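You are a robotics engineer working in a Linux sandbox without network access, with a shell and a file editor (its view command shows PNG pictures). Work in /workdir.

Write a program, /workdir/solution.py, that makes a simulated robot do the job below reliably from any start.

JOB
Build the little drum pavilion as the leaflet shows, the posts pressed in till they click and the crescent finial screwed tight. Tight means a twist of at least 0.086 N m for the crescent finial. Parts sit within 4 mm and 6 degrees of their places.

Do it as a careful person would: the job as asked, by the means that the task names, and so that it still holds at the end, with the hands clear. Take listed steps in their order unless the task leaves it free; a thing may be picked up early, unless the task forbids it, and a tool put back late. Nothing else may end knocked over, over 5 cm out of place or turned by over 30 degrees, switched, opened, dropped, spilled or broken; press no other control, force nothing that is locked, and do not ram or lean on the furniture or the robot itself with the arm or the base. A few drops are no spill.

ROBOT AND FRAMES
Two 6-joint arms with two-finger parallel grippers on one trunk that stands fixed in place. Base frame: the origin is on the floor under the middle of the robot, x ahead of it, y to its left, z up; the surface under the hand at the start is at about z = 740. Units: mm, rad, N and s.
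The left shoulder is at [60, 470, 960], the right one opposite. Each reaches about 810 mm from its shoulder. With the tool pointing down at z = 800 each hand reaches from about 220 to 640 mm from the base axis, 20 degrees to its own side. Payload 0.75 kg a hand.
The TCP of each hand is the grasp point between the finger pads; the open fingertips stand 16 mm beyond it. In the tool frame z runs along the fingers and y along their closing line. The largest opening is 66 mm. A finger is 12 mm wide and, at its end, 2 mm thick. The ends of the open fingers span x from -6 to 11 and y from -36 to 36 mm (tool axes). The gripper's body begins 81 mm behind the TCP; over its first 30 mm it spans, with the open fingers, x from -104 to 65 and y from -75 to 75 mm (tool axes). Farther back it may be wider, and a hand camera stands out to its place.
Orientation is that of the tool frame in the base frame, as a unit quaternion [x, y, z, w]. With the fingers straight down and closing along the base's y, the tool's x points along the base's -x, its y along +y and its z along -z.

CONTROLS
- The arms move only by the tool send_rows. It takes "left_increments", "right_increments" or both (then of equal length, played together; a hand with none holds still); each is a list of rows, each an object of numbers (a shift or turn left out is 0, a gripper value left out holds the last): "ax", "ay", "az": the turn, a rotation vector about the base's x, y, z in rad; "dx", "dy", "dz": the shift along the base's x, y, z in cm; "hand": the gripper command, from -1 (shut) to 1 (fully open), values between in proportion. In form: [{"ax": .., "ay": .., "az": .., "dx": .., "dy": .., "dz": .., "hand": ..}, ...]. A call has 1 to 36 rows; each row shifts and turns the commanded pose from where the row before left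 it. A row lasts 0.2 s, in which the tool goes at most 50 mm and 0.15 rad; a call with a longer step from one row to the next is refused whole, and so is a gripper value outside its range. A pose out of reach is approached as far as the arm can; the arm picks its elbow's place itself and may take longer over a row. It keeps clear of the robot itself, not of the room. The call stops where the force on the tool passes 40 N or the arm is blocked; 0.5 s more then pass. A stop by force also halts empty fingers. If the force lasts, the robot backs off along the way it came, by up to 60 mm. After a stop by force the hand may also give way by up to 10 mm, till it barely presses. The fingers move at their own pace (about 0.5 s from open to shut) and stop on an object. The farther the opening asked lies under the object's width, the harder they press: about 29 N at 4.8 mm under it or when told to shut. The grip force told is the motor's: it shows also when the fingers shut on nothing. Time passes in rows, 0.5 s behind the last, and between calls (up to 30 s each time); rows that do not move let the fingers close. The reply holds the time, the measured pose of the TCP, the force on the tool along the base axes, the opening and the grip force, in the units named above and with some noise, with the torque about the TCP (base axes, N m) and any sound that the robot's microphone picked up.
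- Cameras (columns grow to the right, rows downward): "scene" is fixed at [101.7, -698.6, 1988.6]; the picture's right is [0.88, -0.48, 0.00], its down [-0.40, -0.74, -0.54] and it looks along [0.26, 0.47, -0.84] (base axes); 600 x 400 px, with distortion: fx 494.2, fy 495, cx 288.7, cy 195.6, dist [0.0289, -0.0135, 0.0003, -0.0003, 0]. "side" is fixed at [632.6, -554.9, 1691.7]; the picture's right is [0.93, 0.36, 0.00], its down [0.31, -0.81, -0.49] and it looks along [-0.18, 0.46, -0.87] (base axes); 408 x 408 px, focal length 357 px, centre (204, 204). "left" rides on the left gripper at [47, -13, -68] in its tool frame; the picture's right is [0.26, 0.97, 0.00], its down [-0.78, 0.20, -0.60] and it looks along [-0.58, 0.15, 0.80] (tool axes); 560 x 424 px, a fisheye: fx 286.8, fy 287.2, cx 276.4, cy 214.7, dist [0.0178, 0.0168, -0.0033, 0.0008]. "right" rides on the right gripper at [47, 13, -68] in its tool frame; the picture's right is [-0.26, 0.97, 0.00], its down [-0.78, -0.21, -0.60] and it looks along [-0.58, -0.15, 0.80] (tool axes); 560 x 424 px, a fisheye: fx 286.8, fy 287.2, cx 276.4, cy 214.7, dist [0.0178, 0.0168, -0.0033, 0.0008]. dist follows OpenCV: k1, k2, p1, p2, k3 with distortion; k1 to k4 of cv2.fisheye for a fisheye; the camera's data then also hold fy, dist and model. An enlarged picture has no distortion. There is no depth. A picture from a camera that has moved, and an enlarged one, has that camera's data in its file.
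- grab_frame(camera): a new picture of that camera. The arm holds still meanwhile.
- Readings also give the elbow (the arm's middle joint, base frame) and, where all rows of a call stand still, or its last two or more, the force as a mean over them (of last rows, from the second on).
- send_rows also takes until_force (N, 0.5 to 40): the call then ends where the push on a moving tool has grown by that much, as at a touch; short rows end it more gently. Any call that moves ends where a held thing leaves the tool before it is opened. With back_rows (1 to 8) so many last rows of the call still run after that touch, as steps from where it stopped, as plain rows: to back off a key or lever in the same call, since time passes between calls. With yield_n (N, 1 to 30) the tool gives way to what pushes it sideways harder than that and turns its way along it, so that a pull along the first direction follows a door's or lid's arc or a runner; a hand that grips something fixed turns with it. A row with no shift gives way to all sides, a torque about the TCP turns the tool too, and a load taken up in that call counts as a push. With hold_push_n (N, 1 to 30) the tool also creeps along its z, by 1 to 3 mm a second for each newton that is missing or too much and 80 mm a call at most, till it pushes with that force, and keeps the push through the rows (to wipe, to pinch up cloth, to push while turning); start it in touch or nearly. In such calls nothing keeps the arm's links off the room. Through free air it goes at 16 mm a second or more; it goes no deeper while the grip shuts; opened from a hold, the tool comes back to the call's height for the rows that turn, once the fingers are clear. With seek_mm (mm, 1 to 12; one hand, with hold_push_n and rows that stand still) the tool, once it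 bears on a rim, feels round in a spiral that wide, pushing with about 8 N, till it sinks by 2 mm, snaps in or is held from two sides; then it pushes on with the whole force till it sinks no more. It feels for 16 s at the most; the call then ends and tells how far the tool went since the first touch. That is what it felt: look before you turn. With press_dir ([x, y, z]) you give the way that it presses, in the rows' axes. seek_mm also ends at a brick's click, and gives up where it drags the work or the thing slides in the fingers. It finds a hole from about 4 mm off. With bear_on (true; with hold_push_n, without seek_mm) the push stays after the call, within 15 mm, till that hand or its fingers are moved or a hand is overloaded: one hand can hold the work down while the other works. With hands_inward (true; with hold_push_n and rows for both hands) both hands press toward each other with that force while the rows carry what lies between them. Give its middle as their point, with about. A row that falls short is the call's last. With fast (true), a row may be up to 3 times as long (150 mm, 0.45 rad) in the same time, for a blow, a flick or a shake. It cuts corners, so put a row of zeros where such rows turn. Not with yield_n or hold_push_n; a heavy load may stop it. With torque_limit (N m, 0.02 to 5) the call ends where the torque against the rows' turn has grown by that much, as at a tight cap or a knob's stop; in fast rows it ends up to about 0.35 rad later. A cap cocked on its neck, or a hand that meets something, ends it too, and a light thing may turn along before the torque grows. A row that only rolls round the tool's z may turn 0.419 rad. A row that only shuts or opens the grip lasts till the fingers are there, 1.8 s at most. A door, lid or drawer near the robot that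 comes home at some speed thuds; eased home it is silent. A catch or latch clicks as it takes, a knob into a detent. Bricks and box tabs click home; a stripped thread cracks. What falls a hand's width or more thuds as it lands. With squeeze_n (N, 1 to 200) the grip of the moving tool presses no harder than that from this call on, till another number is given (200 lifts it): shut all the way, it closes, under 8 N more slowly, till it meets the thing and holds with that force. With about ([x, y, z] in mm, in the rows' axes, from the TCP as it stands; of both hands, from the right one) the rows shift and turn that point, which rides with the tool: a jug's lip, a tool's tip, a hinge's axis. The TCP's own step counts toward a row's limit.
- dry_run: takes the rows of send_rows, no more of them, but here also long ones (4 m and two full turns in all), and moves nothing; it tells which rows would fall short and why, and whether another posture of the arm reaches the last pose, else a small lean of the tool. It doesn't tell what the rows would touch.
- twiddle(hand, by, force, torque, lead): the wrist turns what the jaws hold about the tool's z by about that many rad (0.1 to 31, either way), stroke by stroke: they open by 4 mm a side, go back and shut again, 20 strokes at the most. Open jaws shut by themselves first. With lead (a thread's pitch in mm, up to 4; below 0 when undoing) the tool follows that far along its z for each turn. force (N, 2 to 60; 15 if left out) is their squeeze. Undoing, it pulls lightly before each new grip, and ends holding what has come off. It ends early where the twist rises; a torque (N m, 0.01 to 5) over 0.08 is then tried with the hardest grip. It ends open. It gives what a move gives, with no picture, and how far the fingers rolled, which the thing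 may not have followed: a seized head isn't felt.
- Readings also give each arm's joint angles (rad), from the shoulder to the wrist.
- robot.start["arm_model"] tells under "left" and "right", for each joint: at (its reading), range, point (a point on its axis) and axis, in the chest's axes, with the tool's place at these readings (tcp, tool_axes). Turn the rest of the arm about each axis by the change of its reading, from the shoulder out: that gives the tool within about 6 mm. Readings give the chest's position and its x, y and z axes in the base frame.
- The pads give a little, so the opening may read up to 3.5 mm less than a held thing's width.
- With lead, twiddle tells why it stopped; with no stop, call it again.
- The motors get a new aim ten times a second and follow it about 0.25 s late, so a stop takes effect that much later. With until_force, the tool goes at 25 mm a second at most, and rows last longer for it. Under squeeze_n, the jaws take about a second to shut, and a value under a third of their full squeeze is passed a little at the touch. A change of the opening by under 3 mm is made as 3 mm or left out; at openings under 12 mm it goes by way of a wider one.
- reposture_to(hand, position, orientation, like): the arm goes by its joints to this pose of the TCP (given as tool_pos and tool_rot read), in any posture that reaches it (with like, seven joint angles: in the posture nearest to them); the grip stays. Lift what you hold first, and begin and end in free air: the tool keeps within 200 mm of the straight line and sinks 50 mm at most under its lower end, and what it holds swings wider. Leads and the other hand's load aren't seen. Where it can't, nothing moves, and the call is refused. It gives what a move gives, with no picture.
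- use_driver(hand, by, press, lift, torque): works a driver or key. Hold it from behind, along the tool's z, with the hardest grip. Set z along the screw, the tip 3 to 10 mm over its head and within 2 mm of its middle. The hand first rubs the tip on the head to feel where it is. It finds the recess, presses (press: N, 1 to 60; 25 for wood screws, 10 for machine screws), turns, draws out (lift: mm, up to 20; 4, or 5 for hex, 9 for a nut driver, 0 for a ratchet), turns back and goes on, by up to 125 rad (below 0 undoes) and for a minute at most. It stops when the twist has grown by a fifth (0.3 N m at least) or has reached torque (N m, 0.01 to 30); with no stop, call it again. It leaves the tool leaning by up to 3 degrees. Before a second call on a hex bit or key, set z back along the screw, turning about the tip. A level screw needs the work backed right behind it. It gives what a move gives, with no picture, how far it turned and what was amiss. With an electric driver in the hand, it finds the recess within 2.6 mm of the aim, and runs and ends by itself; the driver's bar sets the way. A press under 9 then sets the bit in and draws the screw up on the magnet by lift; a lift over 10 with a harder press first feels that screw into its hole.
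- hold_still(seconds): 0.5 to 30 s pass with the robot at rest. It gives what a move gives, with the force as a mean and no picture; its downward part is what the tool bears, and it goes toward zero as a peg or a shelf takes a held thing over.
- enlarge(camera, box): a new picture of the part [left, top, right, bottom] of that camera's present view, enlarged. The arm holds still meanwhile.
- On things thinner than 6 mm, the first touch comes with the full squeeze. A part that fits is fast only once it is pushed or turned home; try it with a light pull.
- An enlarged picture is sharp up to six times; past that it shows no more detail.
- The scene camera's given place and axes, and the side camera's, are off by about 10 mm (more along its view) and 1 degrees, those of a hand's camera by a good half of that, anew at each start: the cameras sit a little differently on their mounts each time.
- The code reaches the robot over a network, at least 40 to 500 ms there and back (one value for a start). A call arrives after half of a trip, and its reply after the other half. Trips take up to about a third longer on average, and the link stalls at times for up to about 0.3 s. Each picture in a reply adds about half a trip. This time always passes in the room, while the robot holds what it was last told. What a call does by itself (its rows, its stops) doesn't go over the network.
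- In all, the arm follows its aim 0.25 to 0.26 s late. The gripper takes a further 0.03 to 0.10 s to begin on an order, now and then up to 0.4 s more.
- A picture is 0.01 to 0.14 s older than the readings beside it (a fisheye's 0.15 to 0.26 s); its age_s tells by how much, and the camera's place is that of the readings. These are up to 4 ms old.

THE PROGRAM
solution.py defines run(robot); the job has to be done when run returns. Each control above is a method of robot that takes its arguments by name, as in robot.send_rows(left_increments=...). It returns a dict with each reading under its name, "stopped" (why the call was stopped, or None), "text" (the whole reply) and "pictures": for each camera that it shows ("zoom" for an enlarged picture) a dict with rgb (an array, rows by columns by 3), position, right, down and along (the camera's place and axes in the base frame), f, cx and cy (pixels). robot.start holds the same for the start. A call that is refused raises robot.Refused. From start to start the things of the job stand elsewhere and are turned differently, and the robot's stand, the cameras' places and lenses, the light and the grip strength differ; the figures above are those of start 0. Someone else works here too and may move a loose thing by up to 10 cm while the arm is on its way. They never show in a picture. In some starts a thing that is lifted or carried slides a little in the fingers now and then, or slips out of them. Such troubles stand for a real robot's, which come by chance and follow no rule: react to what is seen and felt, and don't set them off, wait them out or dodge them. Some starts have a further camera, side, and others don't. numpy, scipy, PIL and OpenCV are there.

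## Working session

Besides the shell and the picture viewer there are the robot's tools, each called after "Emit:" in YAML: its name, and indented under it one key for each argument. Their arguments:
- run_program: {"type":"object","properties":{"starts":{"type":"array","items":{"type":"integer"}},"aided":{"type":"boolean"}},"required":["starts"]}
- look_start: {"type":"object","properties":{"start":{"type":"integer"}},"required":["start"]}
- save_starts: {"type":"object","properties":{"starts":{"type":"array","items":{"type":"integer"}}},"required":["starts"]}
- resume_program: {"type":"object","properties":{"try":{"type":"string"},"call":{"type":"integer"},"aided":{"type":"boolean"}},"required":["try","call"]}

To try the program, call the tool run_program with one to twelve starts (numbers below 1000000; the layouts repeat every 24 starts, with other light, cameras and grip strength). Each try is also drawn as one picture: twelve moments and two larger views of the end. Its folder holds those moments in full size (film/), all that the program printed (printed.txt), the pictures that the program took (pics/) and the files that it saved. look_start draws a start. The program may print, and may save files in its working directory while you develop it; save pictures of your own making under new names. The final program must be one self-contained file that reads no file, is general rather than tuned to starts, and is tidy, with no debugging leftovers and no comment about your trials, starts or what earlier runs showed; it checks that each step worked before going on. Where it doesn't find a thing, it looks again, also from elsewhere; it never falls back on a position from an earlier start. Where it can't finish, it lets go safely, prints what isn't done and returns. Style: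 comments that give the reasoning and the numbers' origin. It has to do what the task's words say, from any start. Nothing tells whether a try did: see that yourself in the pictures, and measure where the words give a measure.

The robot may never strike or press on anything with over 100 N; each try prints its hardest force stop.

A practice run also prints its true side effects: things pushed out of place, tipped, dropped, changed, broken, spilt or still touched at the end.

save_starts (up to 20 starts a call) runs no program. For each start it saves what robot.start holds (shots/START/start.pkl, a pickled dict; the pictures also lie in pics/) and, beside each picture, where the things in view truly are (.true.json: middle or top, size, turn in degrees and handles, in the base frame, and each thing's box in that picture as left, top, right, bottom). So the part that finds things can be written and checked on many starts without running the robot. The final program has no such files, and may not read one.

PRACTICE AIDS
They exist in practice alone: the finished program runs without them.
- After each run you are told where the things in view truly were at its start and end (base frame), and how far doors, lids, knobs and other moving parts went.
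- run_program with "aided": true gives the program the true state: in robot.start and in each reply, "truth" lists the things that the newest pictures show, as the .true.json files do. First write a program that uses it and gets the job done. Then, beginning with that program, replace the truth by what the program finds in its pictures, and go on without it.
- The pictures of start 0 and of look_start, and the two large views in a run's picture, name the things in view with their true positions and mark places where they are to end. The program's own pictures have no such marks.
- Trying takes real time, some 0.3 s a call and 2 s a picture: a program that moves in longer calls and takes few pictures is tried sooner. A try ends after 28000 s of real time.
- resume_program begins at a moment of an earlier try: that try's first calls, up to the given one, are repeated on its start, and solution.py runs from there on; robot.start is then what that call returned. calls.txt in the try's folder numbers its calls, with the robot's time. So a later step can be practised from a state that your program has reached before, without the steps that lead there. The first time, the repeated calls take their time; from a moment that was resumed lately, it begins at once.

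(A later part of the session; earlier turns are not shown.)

```bash
cd /workdir && cat src/g_bench.py src/h_handling.py
```

```text
# ---------------------------------------------------------------------------
# The bench: looking at things, and getting about between them
# ---------------------------------------------------------------------------
def around(point, reach):
    return point + reach * np.vstack([np.eye(3), -np.eye(3)])


def raised(pose, height):
    return at(z=height) @ pose


class Bench:
    def __init__(self, robot):
        self.robot, self.belief, self.things = robot, Belief(), []
        self.arms = [Arm(robot, self.belief, hand) for hand in HANDS]

    def other(self, arm):
        return self.arms[arm is self.arms[0]]

    def add(self, kind, pose, covariance):
        self.things.append(Thing(self.belief, kind, pose, covariance))
        return self.things[-1]

    def obstacles(self, *but):
        return [(thing.shape, thing.pose) for thing in self.things if thing not in but] + [(TRUNK, np.eye(4))]

    def screens(self, arm, but=None):
        """All that may hide a thing from the arm's camera, as Outline takes it."""
        back = inv(arm.eye().pose)
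        screens = [(finger_shape(round(arm.opening)), back @ arm.pose, 1.0)]
        screens += [(shape, back @ pose, 2.0) for shape, pose in self.other(arm).bodies()]
        return screens + [(thing.shape, back @ thing.pose, 0.8 if thing.kind.depth else -0.3)
                          for thing in self.things if thing is not but]

    def calibrate_camera(self, arm):
        """The open fingers are always in view, and show how the camera sits on the hand."""
        shape = finger_shape(round(arm.opening, 1))
        for points in (None, apply(arm.pose, shape.points)):
            picture = arm.snap(points)
            guess, covariance = self.belief.expect(arm.eye(), arm.place())
            fit = Fit(picture, shape, guess, 2 * covariance)
            if fit.support > 0.5:
                self.belief.learn(arm.eye, arm.place, fit.pose, fit.weight, fit.pull)

    def match(self, arm, picture, thing):
        """Looks for the thing where it is believed to be, then within its slack. Tells whether it was seen."""
        guess, covariance = self.belief.expect(arm.eye(), thing.place())
        screens = self.screens(arm, thing)
        fit = Fit(picture, thing.shape, guess, 2 * covariance + spread(0.1, 0.15), screens)
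        if fit.support < 0.85 or fit.surprise > 4:
            loose = Fit(picture, thing.shape, guess, 3 * covariance + thing.slack(), screens)
            if loose.support > 0.6 and (loose.support > fit.support + 0.1 or fit.surprise > 4):
                self.belief.loosen(thing.where, thing.slack())
                fit = loose
        if fit.support < 0.55:
            return False
        self.belief.learn(arm.eye, thing.place, fit.pose, fit.weight, fit.pull)
        return True

    def look_at(self, arm, thing):
        return self.match(arm, arm.snap(apply(thing.pose, thing.shape.corners)), thing)

    def room(self, arm, q, obstacles, opening):
        """How far the hand, its load and the forearm are from everything at these joint angles."""
        (_, tool), forearm = arm.bodies(q)
        moving = [(hand_shape(arm.hand, round(opening)), tool), forearm]
        if arm.held:
            moving.append((arm.held.shape, tool @ arm.held.where.value))
        return min(clearance(shape, pose, obstacles, min(30, apply(pose, shape.corners)[:, 2].min() - TABLE))
                   for shape, pose in moving)

    def route(self, arm, start, goal, opening):
        """A path for the joints: straight if that is free, else over the top, and drawn in toward the shoulder."""
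        obstacles = self.obstacles(arm.held) + self.other(arm).bodies()
        ends = [(arm.pose_at(q)[:3, 3], self.room(arm, q, obstacles, opening)) for q in (start, goal)]
        lowest, best = min(point[2] for point, _ in ends), (-np.inf, None)
        for rise, pull in sorted(product((0, 30, 60, 100, 140, 190, 250, 310), (0, 70, 150)), key=sum):
            vias = [self.lifted(arm, q, max(0, lowest + rise - point[2]), pull) for q, (point, _) in zip((start, goal), ends)]
            path, margin = self.paced(arm, [start, *vias, goal]), np.inf
            for q in [q for a, b in zip([start] + path, path) for q in ((a + b) / 2, b)]:
                here = arm.pose_at(q)[:3, 3]
                # Fast moves stray by up to 20 mm; less is asked near the ends, where the pace is slow.
                wanted = min(22, *(room - 2 + 0.2 * norm(here - point) for point, room in ends))
                margin = min(margin, self.room(arm, q, obstacles, opening) - wanted, 100 * (q[4] - 0.15))
                if margin <= best[0]:
                    break
            if margin >= 0:
                return path
            best = max(best, (margin, path), key=lambda option: option[0])
        if best[0] < -14:
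            raise Setback(f"no free way for the {arm.hand} arm")
        return best[1]

    @staticmethod
    def lifted(arm, q, rise, pull):
        """The joints with the tool higher by rise, and nearer the shoulder by pull or by what the reach demands."""
        pose = raised(forward(arm.hand, q), rise)
        wrist = pose[:3, 3] - WRIST * pose[:3, 2] - SHOULDER[arm.hand]
        span, out = max(585, norm(wrist - rise * UP)), norm(wrist[:2])
        allowed = min(max(out - pull, min(out, 220)), np.sqrt(max(span ** 2 - wrist[2] ** 2, 1)))
        result = inverse(arm.hand, at(*wrist[:2] * (allowed / out - 1)) @ pose)
        return q if result is None else result

    @staticmethod
    def paced(arm, corners):
        """Rows along straight lines in the joints, setting off and ending gently."""
        fine = np.vstack([np.linspace(a, b, 8) for a, b in zip(corners, corners[1:])])
        poses = [forward(arm.hand, q) for q in fine]
        steps = np.array([six(inv(a) @ b) for a, b in zip(poses, poses[1:])])
        sizes = np.max([norm(steps[:, :3], axis=1) / 0.13, norm(steps[:, 3:], axis=1) / 36,
                        np.abs(np.diff(fine, axis=0)).max(1) / 0.2], 0)
        marks = np.r_[0, np.cumsum(sizes + 1e-9)]
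        count = int(marks[-1]) + 3
        pace = np.minimum(1, np.minimum(np.arange(count) + 1, count - np.arange(count)) / 3)
        return list(np.array([np.interp(np.cumsum(pace) / pace.sum() * marks[-1], marks, joint) for joint in fine.T]).T)

    def go(self, arm, pose, opening=None, then=()):
        goal = arm.joints_for(pose)
        if goal is None:
            raise Setback(f"the {arm.hand} arm doesn't reach")
        other = self.other(arm)
        if min(clearance(*body, other.bodies(), 70) for body in arm.bodies(goal)) < 60:
            self.park(other)
        arm.follow(self.route(arm, arm.aim, goal, max(arm.opening, opening or 0)) + list(then), opening, rest=2)
        arm.learn_lag()

    @staticmethod
    def viewpoint(arm, point, distance, heading, tilt):
        """The tool pose that has the point at this distance in the camera's free view, just past the fingertips."""
        pose = pointing(heading, tilt)
        sight = MOUNT[arm.hand][:3, 3] + distance * unit(np.array([-0.35, 0.12 * SIDE[arm.hand], 0.93]))
        return at(*(point - apply(pose, sight))) @ pose

    def stand_by(self, worker, tool, points):
        """Brings the other arm to where it sees these points, across the worker's own line of sight."""
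        arm, middle = self.other(worker), points.mean(0)
        working = [body for height in (0, 50) for body in worker.bodies(self.lifted(worker, worker.joints_for(tool), height, 0))]
        obstacles = self.obstacles(worker.held)
        own_sight = unit(middle - (tool @ worker.mount.value)[:3, 3])
        outward = np.arctan2(*(middle - SHOULDER[arm.hand])[1::-1])

        def cost(pose):
            if arm.strain(pose) > 3:
                return np.inf
            hand, eye = hand_shape(arm.hand, WIDE_OPEN), (pose @ arm.mount.value)[:3, 3]
            sight = unit(middle - eye)
            if clearance(hand, pose, obstacles) < 30 or clearance(hand, pose, working, 70) < 70:
                return np.inf
            hidden = ~arm.lens.shows(arm.lens.project(apply(inv(pose @ arm.mount.value), points)), 25)
            for shape, place in obstacles + working[:2] + [(finger_shape(WIDE_OPEN), pose)]:
                local = apply(inv(place), np.vstack([eye, points]))
                for solid in shape.solids:
                    hidden |= solid.entry(local[0], local[1:], 1.0) < 0.97
            return (0.5 * arm.strain(pose) + 6 * hidden.mean() + 3 * (sight @ own_sight) ** 2
                    + 2 * (sight[2] + 0.5) ** 2 + norm(middle - eye) / 200)

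        options = [self.viewpoint(arm, middle, distance, outward + turn * DEG, tilt * DEG) for distance, turn, tilt
                   in product((220, 280, 340), range(-60, 61, 15), (10, 25, 40, 50))]
        costs = [cost(pose) for pose in options]
        if min(costs) < cost(arm.pose_at(arm.aim)) - 0.5:
            self.go(arm, options[np.argmin(costs)], WIDE_OPEN)

    def park(self, arm):
        self.go(arm, self.parking(arm), None if arm.held else WIDE_OPEN)

    @staticmethod
    def parking(arm):
        return pointing(-SIDE[arm.hand] * 20 * DEG, 0, (350, SIDE[arm.hand] * 300, 1070))

    def wake(self):
        for arm in self.arms:
            arm.reposture(inverse(arm.hand, self.parking(arm)))
            self.calibrate_camera(arm)
# ---------------------------------------------------------------------------
# Handling: choosing a grip, picking up, lining up by sight, lowering, letting go
# ---------------------------------------------------------------------------
TILTS = np.arange(0, 51, 5) * DEG
STANDOFF = 45  # the hand comes in and leaves over this length, along its fingers
HOVER = 5  # the gap under a part while it is lined up


def grip_pose(kind, point, heading, tilt):
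    """The tool's pose in the part's frame."""
    return pointing(heading, tilt, point) @ at(*(kind.deep * UP - PAD))


def twins_of(kind, pose):
    count = kind.twins or len(ANY_WAY)
    return [pose @ at(yaw=2 * np.pi * k / count) for k in range(count)]


class Handler(Bench):
    def hold_cost(self, arm, tool, opening, obstacles):
        """How bad it is to have the hand there and to come and go: by the arm's strain and the room left."""
        poses = [tool, tool @ at(z=-STANDOFF), raised(tool, 25)]
        strain = max(arm.strain(pose) for pose in poses)
        if strain == np.inf:
            return strain
        room = min(clearance(hand_shape(arm.hand, opening), pose, obstacles, 16) for pose in poses)
        return strain + ((16 - room) / 6) ** 2 if room > -1 else np.inf

    def choose_grip(self, thing, seat):
        """The arm and the grip that suit both where the part is and its seat."""
        kind, pose, obstacles = thing.kind, thing.pose, self.obstacles(thing)
        options = []
        for arm, point, tilt in product(self.arms, kind.grips, TILTS):
            grips = [grip_pose(kind, point, heading, tilt) for heading in kind.headings]
            taking = [self.hold_cost(arm, pose @ grip, kind.opening, obstacles) for grip in grips]
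            for k in np.argsort(taking)[:1 if kind.twins == 0 else 3]:
                if taking[k] < np.inf:
                    leaving = min(self.hold_cost(arm, twin @ grips[k], kind.opening, obstacles)
                                  for twin in twins_of(kind, seat))
                    # The nearer to its foot a part is held, the less it swivels in the fingers.
                    options.append((taking[k] + leaving + norm(point) / 40 + 3 * (tilt - 10 * DEG) ** 2, arm, grips[k]))
        if not options or min(option[0] for option in options) == np.inf:
            raise Setback(f"no grip for the {kind.name}")
        return min(options, key=lambda option: option[0])[1:]

    def pick(self, thing, seat):
        kind = thing.kind
        arm, grip = self.choose_grip(thing, seat)
        arm.relax()
        self.go(arm, thing.pose @ grip @ at(z=-STANDOFF), kind.opening)
        for back in (STANDOFF / 2, 0, 0, 0):
            if not self.look_at(arm, thing):
                raise Setback(f"the {kind.name} isn't where it was")
            if norm(six(inv(arm.pose) @ thing.pose @ grip)[3:] / (1.2, 0.8, 1.2)) < 1:
                break
            arm.follow(arm.line(thing.pose @ grip @ at(z=-back), 8))
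            arm.learn_lag()
        arm.set_opening(0)
        if not -4 < arm.opening - kind.width < 2:
            raise Setback(f"the fingers didn't close on the {kind.name}")
        thing.hang_on(arm)
        arm.held = thing
        self.belief.loosen(thing.where, spread(0.5, 0.6) + thing.slack() / 8)
        arm.follow(arm.line(raised(arm.pose_at(arm.aim), 25), 5))
        return arm

    def best_twin(self, arm, seat):
        thing = arm.held
        twins, obstacles = twins_of(thing.kind, seat), self.obstacles(thing)
        costs = [self.hold_cost(arm, twin @ inv(thing.where.value), thing.kind.opening, obstacles) for twin in twins]
        if min(costs) == np.inf:
            raise Setback(f"the {thing.kind.name} can't be put in as it is held")
        return inv(seat) @ twins[np.argmin(costs)]

    def watch(self, arm, supports, points):
        """Both cameras measure the held part and what it goes onto, each in one picture."""
        seen = []
        self.belief.loosen(arm.held.where, arm.held.slack() / 400)
        for eye in (arm, self.other(arm)):
            picture = eye.snap(np.vstack([points, apply(arm.held.pose, arm.held.shape.corners)]))
            seen.append([self.match(eye, picture, thing) for thing in supports + [arm.held]])
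        return np.any(seen, 0)

    @staticmethod
    def tool_for(arm, pose):
        """The pose to ask of the arm so that what it holds has this one."""
        return pose @ inv(arm.held.where.value) @ inv(arm.play.value)

    def line_up(self, arm, supports, seat, points):
        """Brings the held part just over its seat, a function that gives the seat's pose as now believed."""
        thing = arm.held
        height = thing.kind.depth + HOVER
        for attempt in range(6):
            self.watch(arm, supports, points)
            aside, above, _ = self.miss(thing, raised(seat(), height))
            if attempt and aside < 1 + 0.5 * attempt and abs(above) < 3:
                return
            arm.follow(arm.line(self.tool_for(arm, raised(seat(), height)), 4))
            arm.learn_lag()
        raise Setback(f"the {thing.kind.name} can't be lined up")

    @staticmethod
    def miss(thing, pose):
        """How far the part's foot is off the pose: sideways, upward, and its lean."""
        off = inv(pose) @ thing.pose
        foot = thing.shape.points[thing.shape.points[:, 2] < thing.shape.points[:, 2].min() + 1]
        if not thing.kind.twins:
            foot = foot.mean(0, keepdims=True)
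        shifts = apply(off, foot) - foot
        return norm(shifts[:, :2], axis=1).max(), shifts[:, 2].mean(), lean_of(off)

    def lower(self, arm, seat, rest=np.eye(4)):
        """Lowers the lined-up part. The arm is soft, so a part that lands on the rim is pressed only lightly."""
        thing = arm.held
        mouth = self.tool_for(arm, raised(seat(), thing.kind.depth - 5))
        arm.follow(arm.line(mouth, 2.5))
        for radius in (1.2, 2.4, None):
            if self.miss(thing, seat())[1] < thing.kind.depth - 2.2:
                break
            if radius is None:
                return False
            arm.follow([arm.joints_for(at(*point) @ mouth) for point in circle(radius, 0, sides=10) + [(radius, 0, 0), (0, 0, 0)]])
        arm.follow(arm.line(self.tool_for(arm, raised(seat() @ rest, -1.5)), 2.5))
        return self.miss(thing, seat())[1] < 3

    def let_go(self, arm, carrier):
        thing, arm.held = arm.held, None
        thing.hang_on(carrier)
        self.belief.loosen(thing.where, spread(1.5, 1))
        arm.set_opening(thing.kind.opening)
        arm.follow(arm.line(arm.pose_at(arm.aim) @ at(z=-STANDOFF), 7))
```

```bash
cd /workdir && cat src/k_job.py dev/shim.py dev/aid.py dev/t1.py dev/t3.py v.sh dev/ed.py dev/tr.py
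```

```text
class Builder(Handler):
    def drag_base(self, poses):
        """Pinches the bridge between the slots and drags the base along the poses, as far as one grip reaches."""
        options = []
        for arm, heading, tilt in product(self.arms, BASE.headings, np.arange(-10, 41, 10) * DEG):
            grip = grip_pose(BASE, BASE.grips[0], heading, tilt)
            strains = np.array([max(arm.strain(pose @ grip), arm.strain(pose @ grip @ at(z=-STANDOFF))) for pose in poses])
            count = np.argmax(np.r_[strains, np.inf] > 3)
            if count:
                options.append((strains[:count].max() + 2 * tilt ** 2 - count, arm, grip, count))
        _, arm, grip, count = min(options, key=lambda option: option[0])
        base = self.base
        self.park(self.other(arm))
        self.go(arm, base.pose @ grip @ at(z=-STANDOFF), BASE.opening)
        for back in (16, 14, 0):
            if not self.match(arm, arm.snap(), base):
                raise Setback("the base isn't where it was")
            arm.follow(arm.line(base.pose @ grip @ at(z=-back), 6))
            arm.learn_lag()
        arm.set_opening(0)
        path = []
        for a, b in zip([base.pose] + poses[1:count], poses[1:count]):
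            path += arm.line(b @ grip, 20, a @ grip)
        arm.follow(path)
        arm.relax()
        end = arm.pose @ inv(grip)
        self.belief.reset(base.where, at(*end[:2, 3], BASE_TOP, yaw_of(end)), ON_TABLE)
        arm.set_opening(BASE.opening)
        arm.follow(arm.line(arm.pose_at(arm.aim) @ at(z=-STANDOFF), 7))
        self.match(arm, arm.snap(), base)

    def put(self, thing, local, supports=None):
        base = self.base
        arm = self.pick(thing, base.pose @ local)
        local = local @ self.best_twin(arm, base.pose @ local)

        def seat():
            return base.pose @ local

        points = apply(seat(), circle(12, thing.kind.depth + 2, sides=6) + [(0, 0, thing.kind.depth + 20)])
        self.stand_by(arm, self.tool_for(arm, raised(seat(), thing.kind.depth)), points)
        self.go(arm, self.tool_for(arm, raised(seat(), thing.kind.depth + 20)))
        for attempt in range(3):
            self.line_up(arm, supports or [base], seat, points)
            rest = np.eye(4)
            if thing.kind is BEATER:
                rest = inv(at(yaw=yaw_of(local))) @ frame((-DEG, DEG, 0), (1.5, 1.5, 1.5)) @ at(yaw=yaw_of(local))
            if thing.kind is PLAQUE:
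                rest = inv(at(yaw=yaw_of(local))) @ frame((0.5 * DEG, 0, 0), (0, -1.5, 1.5)) @ at(yaw=yaw_of(local))
            done = self.lower(arm, seat, rest)
            self.watch(arm, supports or [base], points)
            print(thing.kind.name, 'lowered', done, self.miss(thing, seat()))
            if self.miss(thing, seat())[1] < thing.kind.depth - 2:
                break
            arm.follow(arm.line(raised(arm.pose, 9), 4))
        if thing.kind is POST:
            q = arm.joints_for(raised(seat(), -0.5) @ inv(thing.where.value))
            for force in (6, 9, 12, 15, 18):
                arm.follow([q + jacobian(arm.hand, q)[5] * -force / STIFFNESS], rest=2)
                if 'snap' in arm.text or self.miss(thing, seat())[1] < -3:
                    break
            arm.relax()
            self.watch(arm, supports or [base], points)
            print(thing.kind.name, 'pressed', force, self.miss(thing, seat()))
        self.let_go(arm, base)
        for eye in (arm, self.other(arm)):
            self.look_at(eye, thing)
        print(thing.kind.name, 'left', self.miss(thing, seat()))


# ======================= development shim =======================
import sys, time, pickle, traceback, os, builtins
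cv2.setNumThreads(1)
np.set_printoptions(suppress=True, linewidth=220, precision=1, floatmode='fixed')
class D: n=0; clock=0; truth=None; bench=None; out=None; rec=[]; last=None; pic=None; t0=0; draw=True
def log(*a): builtins.print(*[('%.2f'%x if isinstance(x,float) else np.array(x) if isinstance(x,tuple) else x) for x in a],file=D.out)
def print(*a):
    a=[('%.2f'%x if isinstance(x,float) else '(%.1f %.1f %.1fdeg)'%(x[0],x[1],x[2]/DEG) if isinstance(x,tuple) else x) for x in a]
    log('>>>',*a); builtins.print(D.n,*a)
def sixd(T): x=six(T); x[:3]/=DEG; return x
def flush():
    if D.pic is not None and D.draw: cv2.imwrite('v%04d.jpg'%D.pic[0],D.pic[1][...,::-1],[1,88])
    D.pic=None
class Spy:
    def __init__(s,robot): s.r=robot; s.start=robot.start; s.Refused=robot.Refused; D.rec.append(('start',{},dict(robot.start))); D.truth=robot.start.get('truth'); D.lens=robot.start.get('pictures')
    def __getattr__(s,name):
        def call(**k):
            try: r=getattr(s.r,name)(**k)
            except s.Refused as e: log('REFUSED',name,e); D.rec.append((name,k,str(e))); raise
            D.n+=1; D.clock=r.get('clock',D.clock)
            D.rec.append((name,k,dict(r,pictures={c:{a:b for a,b in p.items() if a!='rgb'} for c,p in (r.get('pictures') or {}).items()})))
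            if r.get('pictures'):
                flush(); D.truth=r.get('truth'); D.pic=(D.n,np.array(list(r['pictures'].values())[0]['rgb']).copy())
            else:
                h=k.get('hand') or ('left' if 'left_increments' in k else 'right')
                f=sys._getframe(1); names=[]
                while f and len(names)<5: names.append(f.f_code.co_name); f=f.f_back
                log('#%d t%.0f'%(D.n,D.clock),h[0],'/'.join([n for n in names if n not in('send','follow')][:2]),len(k.get(h+'_increments',())),'p',np.array(r[h+'_tool_pos']),'F',np.array(r[h+'_force']),'M',r[h+'_moment'],'o',str(r[h+'_opening']),str(r[h+'_gripper_force']),r.get('stopped') or '',
                    [l for l in r['text'].split('\n') if not l.startswith(('left_','right_','chest','clock','left joints allow','right joints allow'))] or '')
            return r
        return call
_learn=Belief.learn; _match=Bench.match; _fit=Fit.__init__; _lag=Arm.learn_lag
def fit(s,*a,**k): _fit(s,*a,**k); D.fits.append(s)
D.fits=[]; Fit.__init__=fit
def true_of(thing):
    c=[t for t in D.truth or () if t['name'].split()[-1]==thing.kind.name]
    if not c: return ''
    m=apply(thing.pose,thing.shape.middle); t=min(c,key=lambda t:norm(m-t['centre']))
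    return 'true%s y%d T%d err%s'%(np.array(t['centre']).astype(int),t['yaw'],t['tilt'],m-t['centre'])
def match(s,arm,picture,thing,*a,**k):
    D.fits=[]; before=inv(arm.eye().pose)@thing.pose; ok=_match(s,arm,picture,thing,*a,**k)
    for f,c in zip(D.fits,((0,255,255) if ok else (255,0,0),(0,255,0) if ok else (255,0,255))):
        if D.pic and len(f.outline.points):
            for u in f.outline.pixels: cv2.circle(D.pic[1],tuple(int(v) for v in np.rint(u*16)),12,c,-1,cv2.LINE_AA,4)
    log('  v%d'%D.n,arm.hand[0],thing.kind.name,'ok' if ok else 'NO',' '.join('%.2f/%d/%.1f'%(f.support,f.count,getattr(f,'surprise',0)) for f in D.fits),'d',sixd(inv(before)@inv(arm.eye().pose)@thing.pose),true_of(thing))
    return ok
Bench.match=match
def lag(s,*a):
    log('    err',(s.q-s.aim)*1e3,'tip',(forward(s.hand,s.q)-forward(s.hand,s.aim))[:3,3],'lag',(s.q-s.command)*1e3,''.join('-+'[int(k>0)] for k in s.sense),'q',np.array2string(s.q,precision=2)); _lag(s,*a)
Arm.learn_lag=lag
_miss=Handler.miss
def miss(thing,pose):
    m=_miss(thing,pose); log('      miss %.1f %.1f'%m[:2],sixd(inv(pose)@thing.pose)); return m
Handler.miss=staticmethod(miss)
_run=globals().get('run')
def run(robot):
    D.out=open('out.txt','w',buffering=1); D.t0=time.time()
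    try: (globals().get('trial') or _run)(Spy(robot))
    except Exception: log(traceback.format_exc()); print(' | '.join(l.strip()[-70:] for l in traceback.format_exc().split('\n') if not l.startswith('    '))[-300:])
    finally:
        flush(); pickle.dump(D.rec,open('rec.pkl','wb')); log('real',D.t0,time.time()-D.t0,'cpu',time.process_time())
KINDS={k.name:k for k in(BASE,CRADLE,DRUM,PLAQUE,BEATER,POST,BEAM,ROOF,DOME,FINIAL)}
def from_truth(b,truth):
    for t in truth:
        k=KINDS[t['name'].split()[-1]]; T=at(*t['centre'],t['yaw']*DEG)@at(*-k.shape.middle)
        if k is PLAQUE:
            R=at(*t['centre'][:2],TRAY_TOP,t['yaw']*DEG)@at(-60,100); b.add(RACKS,R,spread(.1,1))
            for kk,p in RACKED: b.add(kk,R@p,spread((1.5,1.5,1),(2,2,.3)))
        elif k is BASE: b.base=b.add(k,T,spread((.05,.05,.4),(.4,.4,.05)))
        elif k not in(CRADLE,BEATER,POST): b.add(k,T,spread((1,1,1),(1,1,.5)))
def refind(b,robot,thing):
    for arm in b.arms: b.park(arm)
    for t in robot.grab_frame(camera='scene')['truth']+robot.grab_frame(camera='left')['truth']+robot.grab_frame(camera='right')['truth']:
        k=KINDS[t['name'].split()[-1]]
        if k is thing.kind and all(norm(apply(o.pose,k.shape.middle)-t['centre'])>15 for o in b.things if o.kind is k and o is not thing):
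            b.belief.reset(thing.where,at(*t['centre'],t['yaw']*DEG)@at(*-k.shape.middle),ON_TABLE/4); return

def checkpoint(b,name):
    U=b.belief.unknowns
    pickle.dump(dict(v=[u.value for u in U],c=b.belief.covariance,arms=[{k:getattr(a,k) for k in('owed','sense','command','aim','q','opening')} for a in b.arms],
      lens=[{k:v for k,v in D.lens[a.hand].items() if k!='rgb'} for a in b.arms],
      things=[(t.kind.name,None if t.carrier is None else 'base' if t.carrier is b.base else b.arms.index(t.carrier)) for t in b.things]),open('ck_%s_%d.pkl'%(name,D.n),'wb'))
def restore(robot,path):
    s=pickle.load(open(path,'rb')); robot.start=dict(robot.start,pictures={h:dict(l,rgb=np.zeros((424,560,3),np.uint8)) for h,l in zip(HANDS,s['lens'])})
    D.lens=robot.start['pictures']; D.n=int(path[:-4].split('_')[-1]); b=Builder(robot)
    for n,c in s['things']:
        t=b.add({**KINDS,RACKS.name:RACKS,TRAY.name:TRAY}[n],np.eye(4),np.eye(6))
        if n=='base': b.base=t
    for t,(n,c) in zip(b.things,s['things']):
        t.carrier=None if c is None else b.base if c=='base' else b.arms[c]
        if c in(0,1): b.arms[c].held=t
    for u,v in zip(b.belief.unknowns,s['v']): u.value=v
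    b.belief.covariance=s['c']
    for a,d in zip(b.arms,s['arms']): a.__dict__.update(d)
    return b
def begin(robot):
    b=Builder(robot); b.wake()
    T={(t['name'],tuple(t['centre'])):t for t in robot.start['truth']+robot.grab_frame(camera='scene')['truth']}
    from_truth(b,T.values())
    of=lambda k:[t for t in b.things if t.kind is k]
    for arm in b.arms:
        b.match(arm,arm.snap(),b.base); b.look_at(arm,b.base)
        for t in (of(DRUM)+of(CRADLE)[:1] if arm.hand=='left' else of(ROOF)): b.look_at(arm,t)
    R=of(RACKS)[0].pose; goal=at(R[0,3]-110,b.base.pose[1,3]+10,BASE_TOP,-np.pi/2)
    for i in range(3):
        S=b.base.pose; d=wrap(yaw_of(goal)-yaw_of(S))
        if abs(d)<8*DEG and norm((S-goal)[:3,3])<20: break
        poses=[S@at(yaw=a) for a in np.linspace(0,d,int(abs(d)/.17)+2)]; poses+=[between(poses[-1],goal,s) for s in(.25,.5,.75,1)]
        try: b.drag_base(poses); print('base',sixd(b.base.pose))
        except Setback as e: print(e); refind(b,robot,b.base)
    return b
def trial(robot):
    b=restore(robot,CK) if CK else begin(robot); of=lambda k:[t for t in b.things if t.kind is k]
    def put(t,*a):
        if t.carrier is b.base: return
        try: b.put(t,*a)
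        except Setback as e:
            print('SETBACK',e)
            for x in b.arms:
                if x.held and x.opening<1: t.hang_on(None); x.held=None
            if any(x.held for x in b.arms): raise
            refind(b,robot,t); b.put(t,*a)
        checkpoint(b,t.kind.name)
    for t,x in zip(of(CRADLE),(23,-23)): put(t,at(x,0,-14))
    put(of(DRUM)[0],at(0,0,69.5))
    put(of(PLAQUE)[0],at(0,-59,-14))
    for t,x in zip(of(BEATER),(98,-98)): put(t,at(x,-60,-14))
    for t,(x,y) in zip(of(POST),((75,36),(75,-36),(-75,36),(-75,-36))): put(t,at(x,y,-13))
    for t,y in zip(of(BEAM),(36,-36)): put(t,at(0,y,112),[b.base]+of(POST))
    arm=b.pick(of(ROOF)[0],b.base.pose@at(0,0,120)); o=b.other(arm)
    b.go(arm,pointing(np.pi/2,30*DEG,(*b.base.pose[:2,3]-(60,60),1090)))
    b.go(o,pointing(-np.pi/2,70*DEG,(b.base.pose[0,3]-60,b.base.pose[1,3]+200,900)))
    o.snap(); o.snap(apply(of(ROOF)[0].pose,ROOF.shape.corners))
def trial(robot):
    b=begin(robot); of=lambda k:[t for t in b.things if t.kind is k]; base=b.base
    t=of(BEATER)[0]; local=at(98,-60,-14); b.put(t,local)
    points = apply(base.pose@local, circle(12, 16, sides=6) + [(0, 0, 34)])
    out=[]
    for mode in 'ABCDABCD':
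        off=inv(base.pose@local)@t.pose; head=apply(off,(0,0,64.5))
        A=b.arms; b.arms=A[:1]; arm,grip=b.choose_grip(t,base.pose@local); b.arms=A
        tool=base.pose@local@at(*head[:2],0,yaw_of(off))@grip
        arm.relax(); b.go(arm,tool@at(z=-STANDOFF),BEATER.opening); arm.follow(arm.line(tool,8)); arm.set_opening(0)
        t.hang_on(arm); arm.held=t; b.belief.loosen(t.where,t.slack()*2)
        seat=lambda:base.pose@local@at(yaw=yaw_of(off))
        def to(shift,tilt,z): arm.follow(arm.line(b.tool_for(arm,base.pose@local@frame(np.array((-.707,.707,0))*tilt*DEG,(shift*.707,shift*.707,z))@at(yaw=yaw_of(off))),2.5))
        b.watch(arm,[base],points); to(0,0,4); b.watch(arm,[base],points)
        if mode=='A': to(0,0,-.5)
        if mode=='B': to(3.5,0,3); to(3.5,0,-2)
        if mode=='C': to(3,-2,3); to(3,-2,-3); to(2.5,1,-3)
        if mode=='D': to(0,0,-3)
        b.watch(arm,[base],points)
        rel=lambda:(lambda o:'foot%s lean%s'%(o[:3,3],o[:2,2]/DEG))(inv(base.pose@local)@t.pose)
        s=rel(); b.let_go(arm,base); b.belief.loosen(t.where,spread((4,4,0),.3))
        for eye in (arm,b.other(arm)):
            p=eye.snap(np.vstack([points,apply(t.pose,t.shape.corners)])); b.match(eye,p,base); b.match(eye,p,t)
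        print(mode,s,'->',rel(),true_of(t).split('T')[1][:2])
#!/bin/bash
# v.sh run cols scale n...
cd /workdir; r=$(ls -d runs/$1 runs/$1_* 2>/dev/null| head -1); c=$2; s=$3; shift 3
python3 dev/mont.py tmp/a.png $c $s $(for n in "$@"; do printf "$r/v%04d.jpg " $n; done)
def sub(path,a,b):
    s=open(path).read(); assert s.count(a)==1,(path,a,s.count(a)); open(path,'w').write(s.replace(a,b))
def between(path,a,b,new):
    s=open(path).read(); i=s.index(a); j=s.index(b,i) if b else len(s); open(path,'w').write(s[:i]+new+s[j:])
import pickle,sys,glob
rec=pickle.load(open(glob.glob('runs/'+sys.argv[1])[0]+'/rec.pkl','rb')); last=None; clock=0
for i,(n,k,r) in enumerate(rec):
    if isinstance(r,str): continue
    clock=r.get('clock',clock)
    c=[(t['centre'],t['yaw'],t['tilt']) for t in r.get('truth') or () if sys.argv[2] in t['name']]
    if r.get('pictures') and c and c!=last: print(i,clock,c); last=c
```

```bash
cd /workdir && python3 summ.py | head -70; ls runs shots; ls shots/0 shots/0/pics
```

```text
0 side base (420,-99,753 y165) dL 673 dR 516 plq (414,120,768 y-80) drum (419,442,767 y17 T103) 
      roof (567,-380,794 y-90) dome (429,-242,758 y-168 T19) fin (452,-392,765 y115) beams (352,-380,754 y-90) (404,-380,754 y-90)
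1 side base (527,86,753 y8) dL 604 dR 726 plq (469,339,768 y-90) drum (428,468,774 y-106) 
      roof (619,-303,794 y-89) dome (554,-81,761 y-95) fin (528,-201,765 y166) beams (428,-195,754 y-91) (480,-196,754 y-91)
2 side base (443,46,753 y-11) dL 571 dR 642 plq (359,243,768 y-94) drum (371,362,774 y-94) 
      roof (562,-260,794 y-94) dome (455,-202,761 y-94) fin (448,-302,765 y86) beams (353,-217,754 y-107) (399,-249,754 y-94)
3 side base (409,27,753 y94) dL 563 dR 607 plq (407,234,768 y-87) drum (373,405,774 y148) 
      roof (565,-276,794 y-90) dome (455,-226,761 y-90) fin (452,-313,765 y-142) beams (337,-198,754 y-110) (402,-276,754 y-90)
4 side base (444,25,753 y24) dL 587 dR 626 plq (357,231,768 y-87) drum (401,391,775 y96 T23) 
      roof (509,-360,794 y86) dome (410,-185,761 y-129) fin (411,-344,765 y-140) beams (297,-328,754 y-94) (352,-277,754 y-93)
5 side base (392,-109,753 y71) dL 667 dR 490 plq (376,144,768 y-88) drum (376,264,774 y-88) 
      roof (567,-380,794 y-90) dome (457,-330,761 y-90) fin (445,-412,765 y-89) beams (331,-393,754 y-64) (404,-380,754 y-90)
6 side base (484,83,753 y16) dL 574 dR 696 plq (416,321,768 y-82) drum (404,441,774 y-82) 
      roof (561,-193,794 y-92) dome (462,-85,761 y-69) fin (456,-226,765 y-4) beams (359,-184,754 y81) (398,-188,754 y-92)
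7 side base (539,-31,753 y19) dL 693 dR 649 plq (432,191,768 y-90) drum (453,368,775 y-155 T1) 
      roof (617,-330,794 y-90) dome (430,-196,759 y110 T26) fin (508,-316,765 y-173) beams (402,-330,754 y-90) (454,-330,754 y-90)
8 side base (390,-5,753 y-18) dL 578 dR 570 plq (351,239,768 y-89) drum (316,403,774 y23) 
      roof (518,-273,794 y-89) dome (418,-236,761 y6) fin (404,-297,765 y45) beams (303,-277,754 y-89) (355,-276,754 y-89)
9 side base (488,-42,753 y-91) dL 667 dR 605 plq (420,189,768 y-87) drum (419,309,774 y-87) 
      roof (567,-331,794 y-88) dome (449,-220,761 y-47) fin (458,-348,765 y-13) beams (355,-251,754 y94) (404,-335,754 y-88)
10 side base (471,-38,753 y155) dL 653 dR 596 plq (369,195,768 y-94) drum (367,369,774 y12) 
      roof (555,-335,794 y-93) dome (367,-192,759 y11 T24) fin (436,-307,765 y-164) beams (340,-325,754 y-93) (392,-327,754 y-93)
11 side base (445,-46,753 y146) dL 643 dR 572 plq (345,185,768 y-89) drum (330,368,774 y-140) 
      roof (504,-335,794 y-88) dome (393,-289,761 y-88) fin (393,-330,765 y1) beams (286,-317,754 y100) (342,-341,754 y-88)
12 side base (495,55,753 y-146) dL 601 dR 681 plq (360,275,768 y-88) drum (345,440,774 y19) 
      roof (555,-221,794 y-90) dome (453,-182,761 y17) fin (463,-261,765 y144) beams (340,-223,754 y-90) (392,-223,754 y-90)
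13 side base (438,12,753 y142) dL 593 dR 612 plq (370,228,768 y-87) drum (313,380,774 y51) 
      roof (512,-271,794 y-91) dome (403,-220,761 y-91) fin (396,-280,765 y-129) beams (297,-268,754 y-91) (349,-269,754 y-91)
14 side base (445,-69,753 y-156) dL 662 dR 555 plq (392,197,768 y-94) drum (340,143,774 y89) 
      roof (554,-329,794 y-90) dome (444,-278,761 y-90) fin (431,-362,765 y-56) beams (321,-425,754 y-95) (391,-328,754 y-90)
15 side base (447,15,753 y-90) dL 597 dR 620 plq (390,232,768 y-87) drum (329,368,774 y111) 
      roof (558,-282,794 y-89) dome (447,-235,761 y-89) fin (455,-290,765 y-65) beams (343,-287,754 y-89) (395,-286,754 y-89)
16 side base (442,62,753 y-102) dL 558 dR 654 plq (335,326,768 y-100) drum (304,422,774 y-98) 
      roof (560,-314,792 y84 T4) dome (403,-114,761 y-80) fin (407,-280,765 y90) beams (302,-230,754 y-90) (354,-230,754 y-90)
17 side base (418,-82,753 y-98) dL 657 dR 527 plq (403,137,768 y-89) drum (405,258,774 y-89) 
      roof (563,-391,794 y-95) dome (419,-243,758 y161 T23) fin (459,-355,765 y-124) beams (348,-339,754 y91) (394,-401,754 y-103)
18 side base (491,0,753 y-103) dL 637 dR 637 plq (455,226,768 y-88) drum (456,346,774 y-88) 
      roof (632,-292,794 y78) dome (497,-201,761 y-22) fin (501,-292,765 y-90) beams (390,-287,754 y-92) (442,-289,754 y-92)
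19 side base (496,74,753 y156) dL 588 dR 697 plq (466,281,768 y-85) drum (436,460,774 y-22) 
      roof (606,-208,794 y-95) dome (506,-128,761 y17) fin (492,-248,765 y85) beams (392,-188,754 y-95) (444,-193,754 y-95)
runs:
002_start1
003_start2
004_start2
004_start9
005_start8
006_start2
006_start8
007_start2
008_start2
009_start8
010_start1
010_start2
010_start8
010_start9
011_start15
011_start8
011_start9
012_start15
012_start8
012_start9
013_start2
013_start8
013_start9
014_start2
015_start8
016_start2
016_start4
016_start8
017_start2
017_start8

shots:
0
1
10
11
12
13
14
15
16
17
18
19
2
3
4
5
6
7
8
9
shots/0:
pics
start.pkl

shots/0/pics:
000_left.json
000_left.png
000_left.true.json
000_right.json
000_right.png
000_right.true.json
000_scene.json
000_scene.png
000_scene.true.json
000_side.json
000_side.png
000_side.true.json
```

View /workdir/start0/pics/000_scene.png

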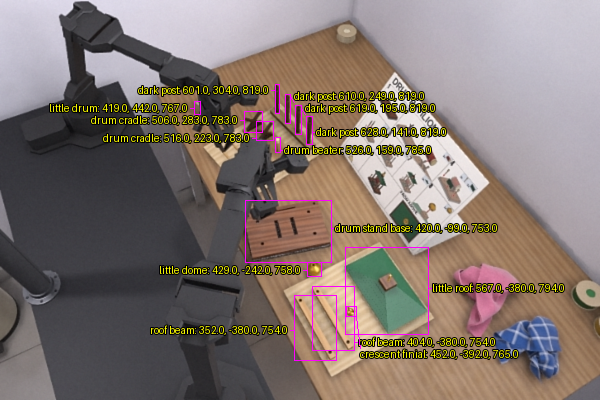

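```bash
cd /workdir && ls runs/015_start8 | grep -v '^v' ; cat runs/015_start8/printed.txt | tail -30; cat dev/ck.py; grep -n "^31[4-8]\b" runs/015_start8/calls.txt | cut -c1-150
```

```text
calls.txt
ck_beam_347.pkl
ck_beam_371.pkl
ck_beater_170.pkl
ck_beater_196.pkl
ck_plaque_141.pkl
ck_post_225.pkl
ck_post_252.pkl
ck_post_280.pkl
ck_post_316.pkl
film
film.png
out.txt
pics
printed.txt
rec.pkl
solution.py
137 plaque lowered True (1.1 0.5 0.4deg)
141 plaque left (1.2 -0.0 0.2deg)
166 beater lowered True (1.4 0.3 1.5deg)
170 beater left (1.1 0.7 3.4deg)
192 beater lowered True (0.6 0.2 2.0deg)
196 beater left (0.2 0.2 4.5deg)
216 post lowered True (0.6 1.2 0.2deg)
221 post pressed 9 (0.2 0.1 0.2deg)
225 post left (0.4 0.3 0.1deg)
244 post lowered True (1.0 1.4 0.2deg)
248 post pressed 6 (0.1 0.3 0.4deg)
252 post left (0.3 0.4 0.2deg)
272 post lowered True (0.4 1.1 0.3deg)
276 post pressed 6 (0.2 0.0 0.3deg)
280 post left (0.1 0.3 0.2deg)
307 post lowered True (0.4 0.8 1.9deg)
312 post pressed 9 (0.3 0.1 0.1deg)
316 post left (0.4 0.2 0.1deg)
343 beam lowered False (1.3 8.6 0.6deg)
347 beam left (1.5 7.9 0.4deg)
367 beam lowered True (0.6 1.3 0.2deg)
371 beam left (0.4 0.2 0.2deg)
CK=None
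314:314 582.5 s send_rows
315:315 582.8 s enlarge
316:316 583.4 s enlarge
317:317 585.1 s reposture_to
318:318 593.0 s send_rows
```

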